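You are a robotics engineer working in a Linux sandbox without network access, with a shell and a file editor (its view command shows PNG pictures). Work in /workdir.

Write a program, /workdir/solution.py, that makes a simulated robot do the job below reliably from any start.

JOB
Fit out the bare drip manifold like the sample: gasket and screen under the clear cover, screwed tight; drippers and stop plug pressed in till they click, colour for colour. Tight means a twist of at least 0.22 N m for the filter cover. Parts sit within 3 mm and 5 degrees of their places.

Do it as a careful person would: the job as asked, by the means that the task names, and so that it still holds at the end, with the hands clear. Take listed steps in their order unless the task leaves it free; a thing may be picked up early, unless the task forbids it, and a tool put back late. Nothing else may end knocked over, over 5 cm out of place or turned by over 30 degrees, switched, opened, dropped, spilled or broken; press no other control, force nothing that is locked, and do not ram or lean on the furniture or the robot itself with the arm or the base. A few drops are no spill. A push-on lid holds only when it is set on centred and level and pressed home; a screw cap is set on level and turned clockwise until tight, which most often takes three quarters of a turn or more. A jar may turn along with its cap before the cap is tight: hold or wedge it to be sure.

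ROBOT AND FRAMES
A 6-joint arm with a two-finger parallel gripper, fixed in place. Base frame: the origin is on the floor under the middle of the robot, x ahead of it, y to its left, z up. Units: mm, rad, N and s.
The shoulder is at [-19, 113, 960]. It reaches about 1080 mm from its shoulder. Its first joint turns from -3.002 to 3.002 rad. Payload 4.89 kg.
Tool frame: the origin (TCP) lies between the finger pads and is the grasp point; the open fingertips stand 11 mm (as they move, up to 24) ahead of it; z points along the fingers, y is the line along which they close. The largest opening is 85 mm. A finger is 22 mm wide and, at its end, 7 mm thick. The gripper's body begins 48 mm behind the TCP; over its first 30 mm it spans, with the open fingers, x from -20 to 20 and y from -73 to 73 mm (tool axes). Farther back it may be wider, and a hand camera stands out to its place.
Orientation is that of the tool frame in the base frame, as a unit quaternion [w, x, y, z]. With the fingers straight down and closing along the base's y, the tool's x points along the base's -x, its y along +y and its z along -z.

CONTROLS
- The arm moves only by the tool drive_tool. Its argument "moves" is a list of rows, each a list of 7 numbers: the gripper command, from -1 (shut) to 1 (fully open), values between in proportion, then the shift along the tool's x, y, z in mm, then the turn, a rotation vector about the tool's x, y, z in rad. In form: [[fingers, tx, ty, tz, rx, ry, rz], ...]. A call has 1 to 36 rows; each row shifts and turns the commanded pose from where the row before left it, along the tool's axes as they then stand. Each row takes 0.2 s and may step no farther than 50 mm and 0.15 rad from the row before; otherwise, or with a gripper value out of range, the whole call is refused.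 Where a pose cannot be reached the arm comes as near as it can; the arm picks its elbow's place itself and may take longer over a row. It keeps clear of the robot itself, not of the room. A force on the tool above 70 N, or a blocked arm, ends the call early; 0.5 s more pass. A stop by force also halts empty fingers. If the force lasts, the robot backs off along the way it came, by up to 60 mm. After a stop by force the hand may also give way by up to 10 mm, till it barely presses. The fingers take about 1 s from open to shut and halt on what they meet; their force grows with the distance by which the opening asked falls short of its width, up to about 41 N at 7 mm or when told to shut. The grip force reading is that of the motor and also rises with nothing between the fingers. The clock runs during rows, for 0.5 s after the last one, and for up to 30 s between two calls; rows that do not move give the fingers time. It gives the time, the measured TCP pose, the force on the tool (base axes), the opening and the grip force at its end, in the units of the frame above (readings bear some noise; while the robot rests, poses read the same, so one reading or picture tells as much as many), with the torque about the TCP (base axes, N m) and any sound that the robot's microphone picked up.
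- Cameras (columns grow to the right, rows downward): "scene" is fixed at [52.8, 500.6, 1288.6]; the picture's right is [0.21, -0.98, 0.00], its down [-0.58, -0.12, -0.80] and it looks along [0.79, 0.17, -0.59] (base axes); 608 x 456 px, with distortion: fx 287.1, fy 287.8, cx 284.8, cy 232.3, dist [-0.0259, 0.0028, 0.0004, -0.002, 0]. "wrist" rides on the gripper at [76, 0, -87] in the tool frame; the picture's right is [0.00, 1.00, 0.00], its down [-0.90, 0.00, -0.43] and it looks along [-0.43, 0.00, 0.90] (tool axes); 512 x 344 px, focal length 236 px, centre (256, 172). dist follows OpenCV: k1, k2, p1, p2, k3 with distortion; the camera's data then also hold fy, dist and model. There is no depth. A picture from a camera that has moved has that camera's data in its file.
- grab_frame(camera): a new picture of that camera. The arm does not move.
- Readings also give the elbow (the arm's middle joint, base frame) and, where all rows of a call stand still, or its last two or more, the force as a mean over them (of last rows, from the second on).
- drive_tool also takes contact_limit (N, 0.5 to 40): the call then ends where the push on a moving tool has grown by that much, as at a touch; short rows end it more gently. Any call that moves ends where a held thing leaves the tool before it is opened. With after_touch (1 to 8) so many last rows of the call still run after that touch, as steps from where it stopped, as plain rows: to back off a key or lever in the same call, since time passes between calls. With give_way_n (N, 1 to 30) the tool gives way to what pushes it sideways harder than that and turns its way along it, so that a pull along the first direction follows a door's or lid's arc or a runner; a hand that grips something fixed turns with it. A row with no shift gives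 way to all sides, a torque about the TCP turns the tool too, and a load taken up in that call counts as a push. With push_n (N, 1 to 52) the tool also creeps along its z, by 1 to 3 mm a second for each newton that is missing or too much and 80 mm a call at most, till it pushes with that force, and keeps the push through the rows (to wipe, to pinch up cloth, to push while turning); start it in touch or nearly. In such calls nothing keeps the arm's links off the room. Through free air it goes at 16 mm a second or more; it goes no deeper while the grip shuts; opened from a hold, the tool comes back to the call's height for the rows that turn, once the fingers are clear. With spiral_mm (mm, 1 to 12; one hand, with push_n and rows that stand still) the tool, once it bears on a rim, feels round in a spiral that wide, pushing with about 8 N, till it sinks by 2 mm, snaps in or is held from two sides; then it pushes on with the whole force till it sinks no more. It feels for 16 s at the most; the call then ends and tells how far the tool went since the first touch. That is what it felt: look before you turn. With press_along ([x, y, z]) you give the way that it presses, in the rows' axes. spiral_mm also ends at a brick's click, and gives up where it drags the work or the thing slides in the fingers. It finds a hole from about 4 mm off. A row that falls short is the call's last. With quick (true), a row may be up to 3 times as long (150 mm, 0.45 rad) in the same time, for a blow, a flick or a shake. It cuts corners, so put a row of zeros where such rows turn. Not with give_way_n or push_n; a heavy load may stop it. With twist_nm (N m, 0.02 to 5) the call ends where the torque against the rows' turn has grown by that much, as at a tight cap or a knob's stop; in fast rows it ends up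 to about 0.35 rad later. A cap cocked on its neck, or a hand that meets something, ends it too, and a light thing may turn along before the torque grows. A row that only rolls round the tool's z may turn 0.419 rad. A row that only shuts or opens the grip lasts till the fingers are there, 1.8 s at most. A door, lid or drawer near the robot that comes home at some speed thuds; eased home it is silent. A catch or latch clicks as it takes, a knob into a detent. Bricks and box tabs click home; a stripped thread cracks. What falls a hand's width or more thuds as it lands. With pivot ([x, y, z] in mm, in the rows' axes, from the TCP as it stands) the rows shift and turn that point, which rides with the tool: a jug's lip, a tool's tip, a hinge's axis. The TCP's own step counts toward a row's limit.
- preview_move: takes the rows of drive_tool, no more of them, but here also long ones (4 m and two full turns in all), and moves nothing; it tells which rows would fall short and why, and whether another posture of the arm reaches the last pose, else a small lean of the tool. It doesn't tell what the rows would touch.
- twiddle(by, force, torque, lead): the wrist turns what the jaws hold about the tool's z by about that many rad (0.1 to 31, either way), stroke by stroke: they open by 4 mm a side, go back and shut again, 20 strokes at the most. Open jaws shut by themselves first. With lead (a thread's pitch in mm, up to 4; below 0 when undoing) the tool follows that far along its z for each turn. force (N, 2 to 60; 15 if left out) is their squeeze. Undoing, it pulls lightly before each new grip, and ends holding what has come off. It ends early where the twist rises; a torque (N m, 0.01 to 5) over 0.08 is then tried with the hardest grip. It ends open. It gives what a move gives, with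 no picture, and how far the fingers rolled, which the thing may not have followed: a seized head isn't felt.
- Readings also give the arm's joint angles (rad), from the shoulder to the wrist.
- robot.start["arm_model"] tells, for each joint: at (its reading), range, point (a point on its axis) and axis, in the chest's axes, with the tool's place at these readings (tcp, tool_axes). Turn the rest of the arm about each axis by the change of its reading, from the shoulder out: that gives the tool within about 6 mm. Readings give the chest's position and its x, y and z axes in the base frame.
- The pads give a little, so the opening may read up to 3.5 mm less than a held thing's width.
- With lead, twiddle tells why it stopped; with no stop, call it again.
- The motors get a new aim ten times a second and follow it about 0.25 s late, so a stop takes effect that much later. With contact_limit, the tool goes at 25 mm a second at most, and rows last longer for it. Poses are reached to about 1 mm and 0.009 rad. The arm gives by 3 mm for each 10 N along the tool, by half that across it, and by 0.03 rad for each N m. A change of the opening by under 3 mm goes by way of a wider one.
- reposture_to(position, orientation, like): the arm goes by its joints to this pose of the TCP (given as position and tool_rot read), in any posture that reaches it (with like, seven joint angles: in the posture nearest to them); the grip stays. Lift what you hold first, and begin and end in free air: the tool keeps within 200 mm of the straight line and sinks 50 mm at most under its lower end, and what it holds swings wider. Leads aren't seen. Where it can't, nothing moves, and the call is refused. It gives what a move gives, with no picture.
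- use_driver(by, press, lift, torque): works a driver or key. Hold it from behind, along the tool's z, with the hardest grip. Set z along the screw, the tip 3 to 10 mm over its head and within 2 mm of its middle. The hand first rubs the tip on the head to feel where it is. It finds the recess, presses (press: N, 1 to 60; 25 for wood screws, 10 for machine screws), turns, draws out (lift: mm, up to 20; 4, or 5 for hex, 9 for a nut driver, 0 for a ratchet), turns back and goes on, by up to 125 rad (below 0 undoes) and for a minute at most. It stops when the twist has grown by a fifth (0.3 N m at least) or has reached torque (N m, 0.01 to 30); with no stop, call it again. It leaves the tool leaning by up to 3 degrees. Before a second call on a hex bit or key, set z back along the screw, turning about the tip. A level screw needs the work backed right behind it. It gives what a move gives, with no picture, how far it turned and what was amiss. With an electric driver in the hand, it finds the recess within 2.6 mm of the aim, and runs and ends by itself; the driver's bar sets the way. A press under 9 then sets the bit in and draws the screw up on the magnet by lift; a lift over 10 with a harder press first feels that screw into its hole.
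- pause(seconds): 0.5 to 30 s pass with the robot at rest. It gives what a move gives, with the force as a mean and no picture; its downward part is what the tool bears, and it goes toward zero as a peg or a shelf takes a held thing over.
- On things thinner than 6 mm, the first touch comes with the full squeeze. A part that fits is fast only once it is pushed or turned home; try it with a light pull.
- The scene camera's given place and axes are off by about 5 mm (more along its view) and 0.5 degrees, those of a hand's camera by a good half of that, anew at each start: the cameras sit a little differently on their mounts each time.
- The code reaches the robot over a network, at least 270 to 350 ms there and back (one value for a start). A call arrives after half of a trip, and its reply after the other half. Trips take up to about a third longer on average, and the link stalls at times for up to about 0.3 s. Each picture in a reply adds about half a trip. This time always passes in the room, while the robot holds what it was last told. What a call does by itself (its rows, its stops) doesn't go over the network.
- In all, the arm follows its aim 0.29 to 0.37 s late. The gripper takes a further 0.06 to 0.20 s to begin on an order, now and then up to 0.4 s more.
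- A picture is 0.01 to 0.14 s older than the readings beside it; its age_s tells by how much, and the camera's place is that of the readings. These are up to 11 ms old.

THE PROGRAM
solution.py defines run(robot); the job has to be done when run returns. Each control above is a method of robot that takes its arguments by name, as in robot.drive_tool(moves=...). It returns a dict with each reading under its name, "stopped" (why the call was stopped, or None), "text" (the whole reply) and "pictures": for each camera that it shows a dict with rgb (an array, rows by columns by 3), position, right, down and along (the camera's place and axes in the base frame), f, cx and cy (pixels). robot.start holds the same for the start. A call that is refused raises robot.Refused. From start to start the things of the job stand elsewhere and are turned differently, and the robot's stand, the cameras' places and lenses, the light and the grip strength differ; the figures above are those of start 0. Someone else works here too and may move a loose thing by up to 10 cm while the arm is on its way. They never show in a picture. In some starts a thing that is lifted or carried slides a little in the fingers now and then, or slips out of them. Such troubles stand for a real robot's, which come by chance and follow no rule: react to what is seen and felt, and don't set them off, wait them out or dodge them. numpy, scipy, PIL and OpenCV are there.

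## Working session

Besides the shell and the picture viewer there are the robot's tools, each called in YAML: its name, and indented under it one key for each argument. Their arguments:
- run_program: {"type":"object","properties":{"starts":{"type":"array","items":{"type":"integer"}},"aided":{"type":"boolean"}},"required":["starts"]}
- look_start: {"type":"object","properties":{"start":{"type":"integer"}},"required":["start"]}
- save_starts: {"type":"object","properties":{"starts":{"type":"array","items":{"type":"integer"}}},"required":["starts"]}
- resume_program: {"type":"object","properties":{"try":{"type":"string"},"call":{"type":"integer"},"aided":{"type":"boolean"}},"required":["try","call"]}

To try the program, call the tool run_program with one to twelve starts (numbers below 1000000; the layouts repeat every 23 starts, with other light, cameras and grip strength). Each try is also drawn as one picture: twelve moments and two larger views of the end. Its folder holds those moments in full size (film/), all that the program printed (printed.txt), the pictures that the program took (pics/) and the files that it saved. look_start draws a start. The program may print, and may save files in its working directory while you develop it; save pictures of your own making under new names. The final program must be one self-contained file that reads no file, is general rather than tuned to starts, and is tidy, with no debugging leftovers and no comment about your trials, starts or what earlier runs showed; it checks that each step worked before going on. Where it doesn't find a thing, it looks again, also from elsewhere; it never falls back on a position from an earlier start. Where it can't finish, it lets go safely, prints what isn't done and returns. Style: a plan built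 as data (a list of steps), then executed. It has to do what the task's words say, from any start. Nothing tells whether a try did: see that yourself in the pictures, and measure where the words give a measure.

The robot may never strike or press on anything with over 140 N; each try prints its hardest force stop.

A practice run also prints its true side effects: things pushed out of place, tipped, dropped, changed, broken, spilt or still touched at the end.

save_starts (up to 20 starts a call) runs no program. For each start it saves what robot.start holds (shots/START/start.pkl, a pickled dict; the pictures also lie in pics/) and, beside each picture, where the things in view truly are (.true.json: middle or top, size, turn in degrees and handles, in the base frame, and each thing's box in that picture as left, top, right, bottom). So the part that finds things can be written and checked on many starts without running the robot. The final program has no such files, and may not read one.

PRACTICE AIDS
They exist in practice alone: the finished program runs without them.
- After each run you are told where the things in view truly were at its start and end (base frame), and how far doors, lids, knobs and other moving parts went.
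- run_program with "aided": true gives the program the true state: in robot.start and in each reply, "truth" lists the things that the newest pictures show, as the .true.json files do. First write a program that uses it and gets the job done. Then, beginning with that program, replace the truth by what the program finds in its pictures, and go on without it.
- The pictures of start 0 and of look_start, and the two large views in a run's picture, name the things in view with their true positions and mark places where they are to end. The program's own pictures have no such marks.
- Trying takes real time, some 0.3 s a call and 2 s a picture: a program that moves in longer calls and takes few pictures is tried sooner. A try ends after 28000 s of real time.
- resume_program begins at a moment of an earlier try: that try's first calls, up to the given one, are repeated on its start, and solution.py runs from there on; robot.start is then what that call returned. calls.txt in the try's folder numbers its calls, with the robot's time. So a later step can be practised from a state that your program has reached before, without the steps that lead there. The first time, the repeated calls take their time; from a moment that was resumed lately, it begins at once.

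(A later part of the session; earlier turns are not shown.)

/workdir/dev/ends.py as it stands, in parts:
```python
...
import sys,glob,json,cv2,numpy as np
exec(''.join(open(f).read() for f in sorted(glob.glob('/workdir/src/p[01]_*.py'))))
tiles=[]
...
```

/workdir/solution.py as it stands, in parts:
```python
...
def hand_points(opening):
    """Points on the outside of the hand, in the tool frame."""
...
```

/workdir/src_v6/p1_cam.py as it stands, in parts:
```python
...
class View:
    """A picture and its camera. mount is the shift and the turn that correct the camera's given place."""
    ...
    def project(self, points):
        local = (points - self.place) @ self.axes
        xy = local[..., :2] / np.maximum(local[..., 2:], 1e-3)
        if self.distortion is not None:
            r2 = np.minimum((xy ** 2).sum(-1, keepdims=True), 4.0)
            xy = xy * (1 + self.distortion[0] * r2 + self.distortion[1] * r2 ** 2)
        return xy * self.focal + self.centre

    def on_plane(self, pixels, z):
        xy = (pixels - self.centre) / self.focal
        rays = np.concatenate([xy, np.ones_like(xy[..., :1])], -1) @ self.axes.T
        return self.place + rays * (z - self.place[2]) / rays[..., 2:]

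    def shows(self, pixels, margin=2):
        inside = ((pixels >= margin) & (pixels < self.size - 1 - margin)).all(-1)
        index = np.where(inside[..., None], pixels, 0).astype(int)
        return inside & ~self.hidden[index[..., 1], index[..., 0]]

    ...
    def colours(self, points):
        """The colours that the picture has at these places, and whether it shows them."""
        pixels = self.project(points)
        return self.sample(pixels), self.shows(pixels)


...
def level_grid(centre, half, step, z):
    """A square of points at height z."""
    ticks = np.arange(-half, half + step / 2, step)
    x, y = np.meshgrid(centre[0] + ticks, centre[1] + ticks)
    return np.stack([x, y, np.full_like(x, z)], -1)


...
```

View /workdir/v/plug178w.png

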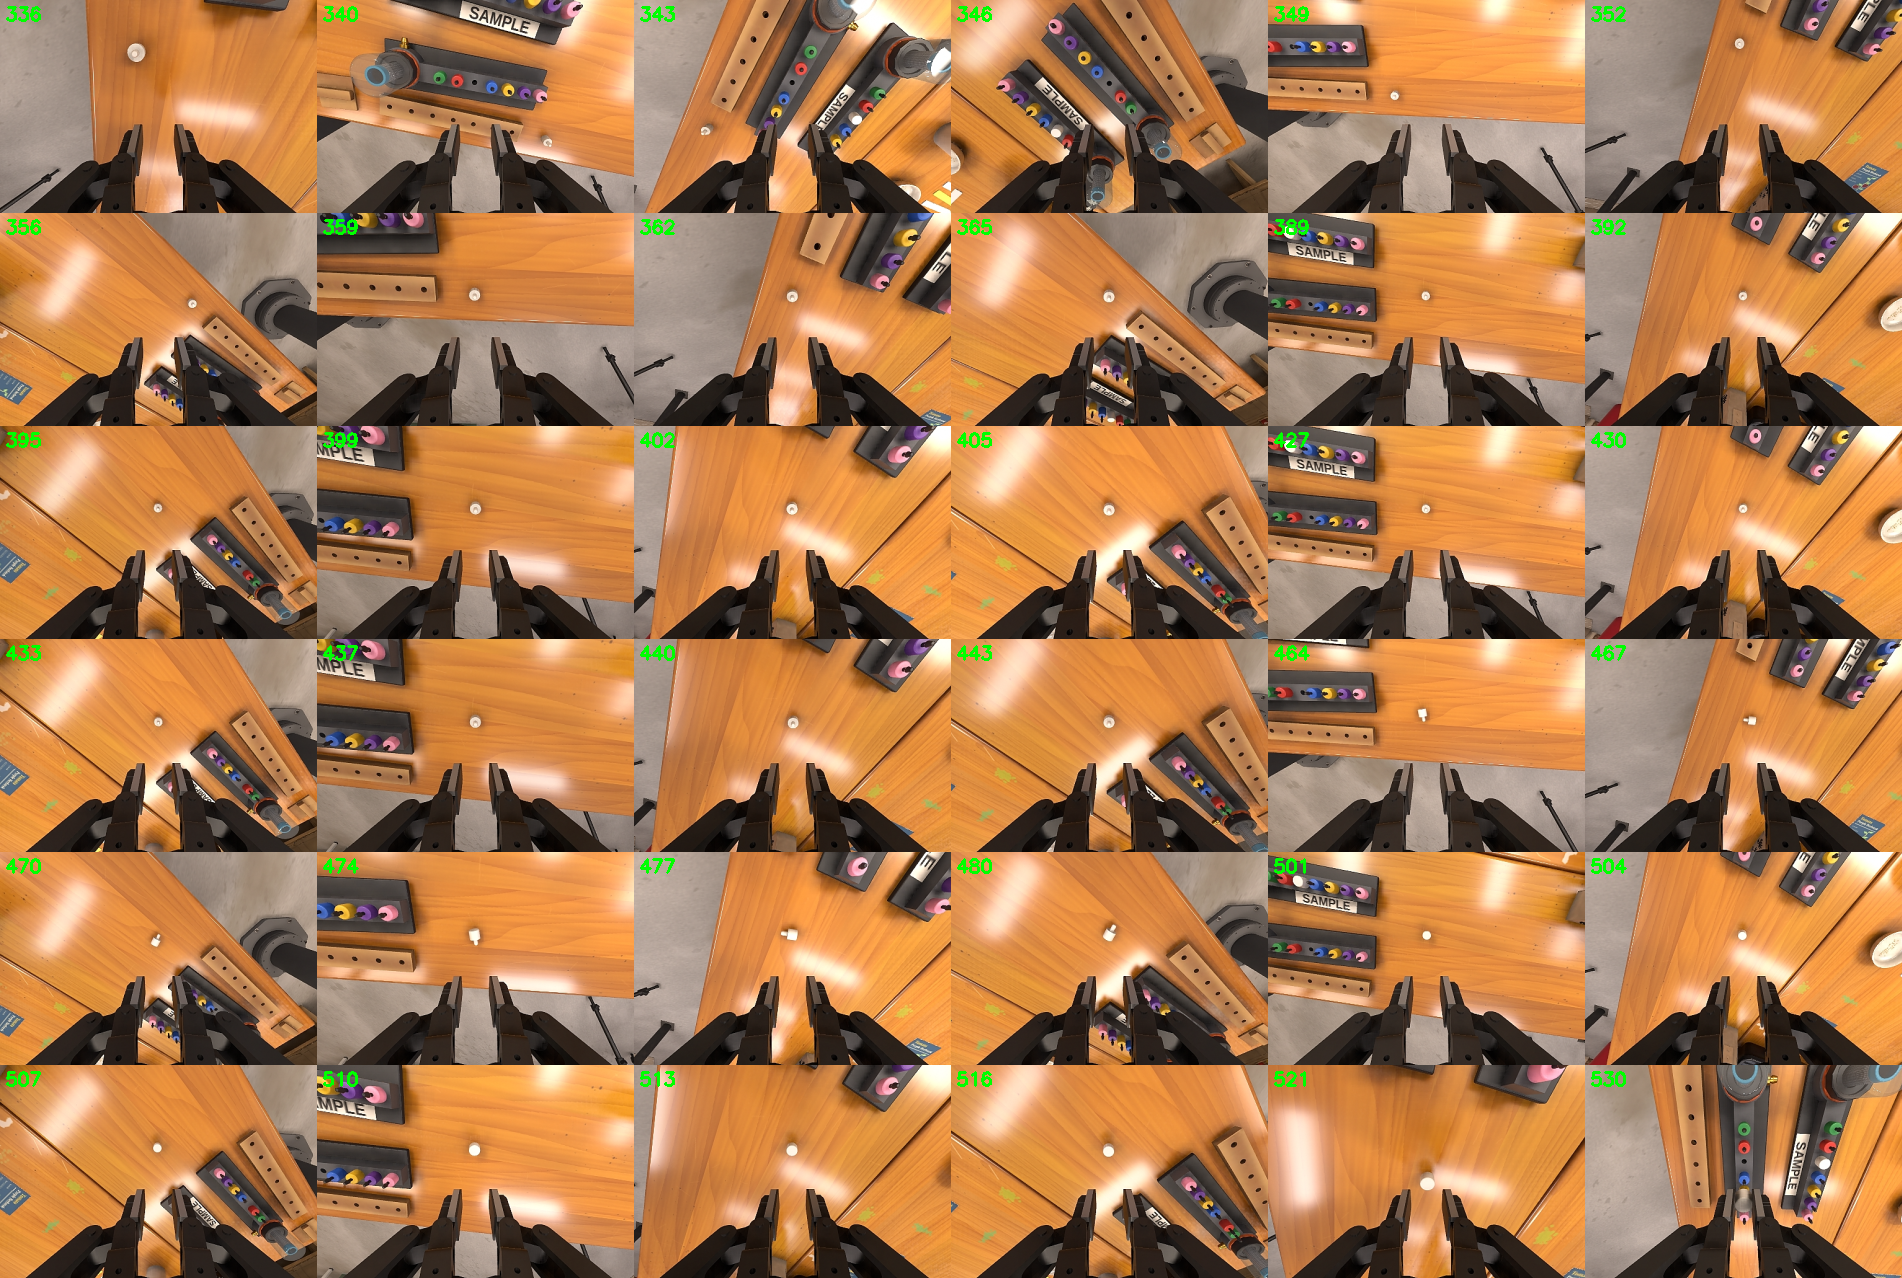

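```bash
cd /workdir; python - <<'E'
import cv2,glob,json,numpy as np
exec(''.join(open(f).read() for f in sorted(glob.glob('/workdir/src/p[01]_*.py'))))
def load(n):
    f=f'runs/044_start178/pics/{n:03d}_wrist.json'; J=json.load(open(f)); J['rgb']=cv2.imread(f[:-4]+'png'); return J,View(J,None,28)
J,v=load(336); print({k:J[k] for k in J if k!='rgb'})
new=v.on_plane(np.array([136/.62,52/.62]),750); print('new place',new)
print('aimed',v.on_plane(np.array([256,190.]),750))
c=(new+v.on_plane(np.array([256,190.]),750))/2
T=[]
for f in sorted(glob.glob('runs/044_start178/pics/*_wrist.png')):
    n=int(f.split('/')[-1][:3])
    if n>336: break
    J,v=load(n); g=level_grid(c,110,0.7,750)[::-1]
    sh=v.shows(v.project(g))
    if sh.mean()<.3: continue
    im,_=v.colours(g); t=np.ascontiguousarray(np.uint8(im*sh[...,None])); cv2.putText(t,str(n),(5,20),0,.6,(0,255,0),2); T.append(t)
while len(T)%5: T.append(T[0]*0)
cv2.imwrite('v/plug178b.png',np.vstack([np.hstack(T[i:i+5]) for i in range(0,len(T),5)]))
E
```

```text
{'position': [316.4, -747.5, 898.4], 'right': [0.9885, 0.151, 0.0021], 'down': [0.1356, -0.8932, 0.4286], 'along': [0.0665, -0.4234, -0.9035], 'f': 236.4, 'cx': 256.0, 'cy': 172.0, 'age_s': 0.032}
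new place [ 297.56860652 -763.61324311  750.        ]
aimed [ 329.91899935 -831.59800417  750.        ]
```

View /workdir/v/plug178b.png

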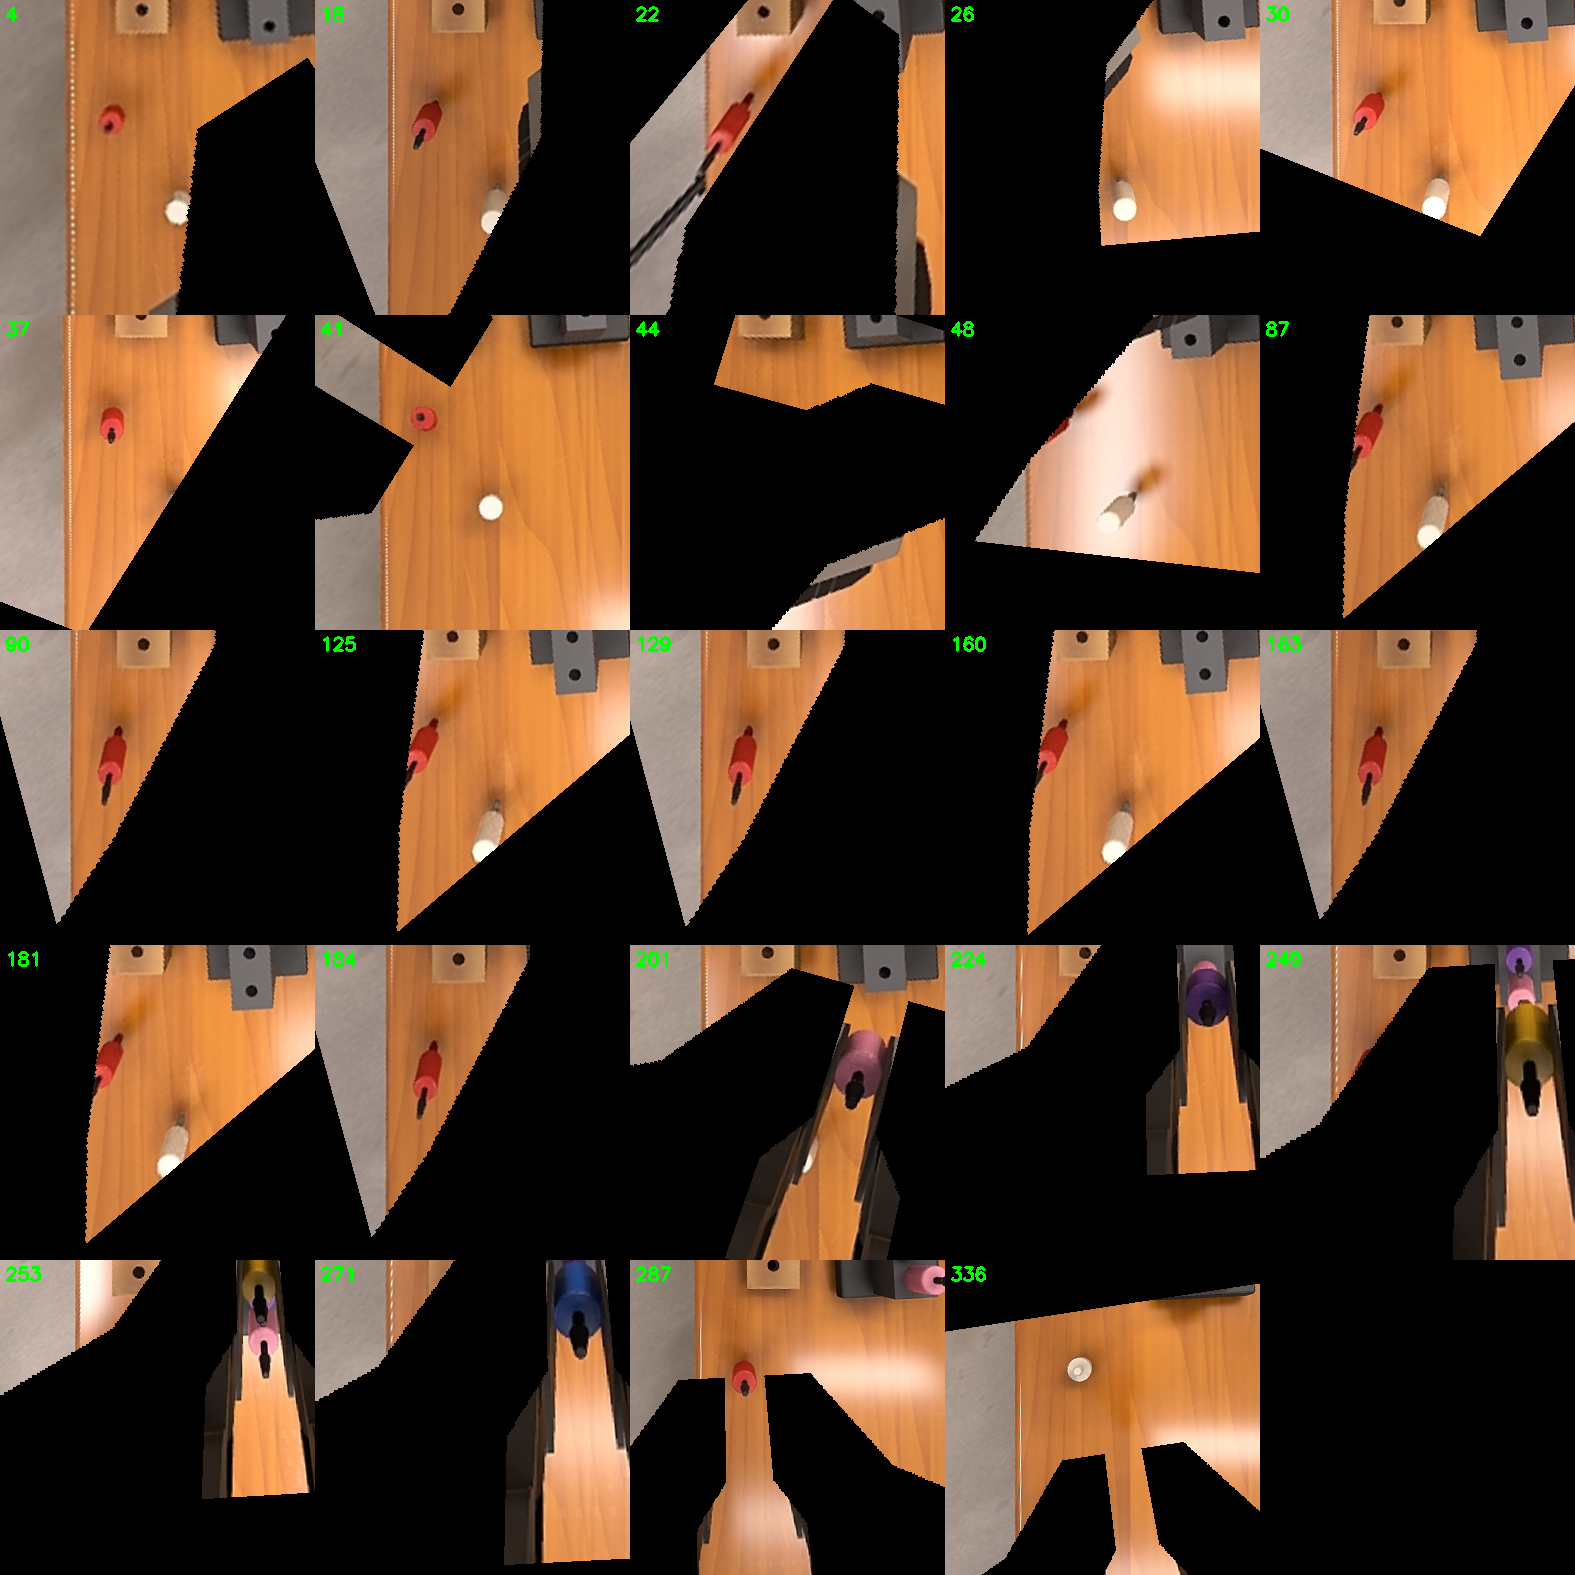

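save_starts:
  starts: [178]

```text
shots/178: start.pkl, pics/000_scene.true.json, pics/000_wrist.true.json
```

```bash
cd /workdir; python - <<'E'
import json,glob,numpy as np
import solution as S
J=json.load(open('runs/044_start178/pics/287_wrist.json'))
r,d,a=(np.array(J[k]) for k in('right','down','along'))
x=-.90*d-.43*a; z=-.43*d+.90*a; R=np.c_[x/np.linalg.norm(x),r,z/np.linalg.norm(z)]
tcp=np.array(J['position'])-R@[76,0,-87]; print('tcp',tcp.round(0),'z',R[:,2].round(2))
seen=set()
for f in glob.glob('shots/178/pics/*.true.json'):
    T=json.load(open(f)); T=T if isinstance(T,list) else next(v for v in T.values() if isinstance(v,list))
    for t in T:
        if 'plug' in str(t.get('name',t)): print(t)
plug=np.array([[331,-822,h] for h in range(740,768,2)])
for zt in (752,760):
    P=S.hand_points(40)@R.T+[tcp[0],tcp[1],zt]
    print(zt,'least distance hand-plug',np.linalg.norm(P[:,None]-plug,axis=2).min().round(0))
E
md5sum solution.py; cmp solution.py runs/044_start178/solution.py && echo "same as tried"
```

```text
tcp [ 283. -764.  822.] z [ 0. -0. -1.]
{'name': 'stop plug', 'centre': [328.0, -823.0, 752.0], 'size': [16.0, 16.0, 24.0], 'yaw': 16.0, 'tilt': 0, 'foot_top_z': [740.0, 764.0]}
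{'name': 'stop plug', 'centre': [328.0, -823.0, 752.0], 'size': [16.0, 16.0, 24.0], 'yaw': 16.0, 'tilt': 0, 'foot_top_z': [740.0, 764.0], 'box': [195, 411, 205, 421]}
752 least distance hand-plug 44.0
760 least distance hand-plug 45.0
44a29249a1f5c305d65ed69b8ce38c3a  solution.py
same as tried
```

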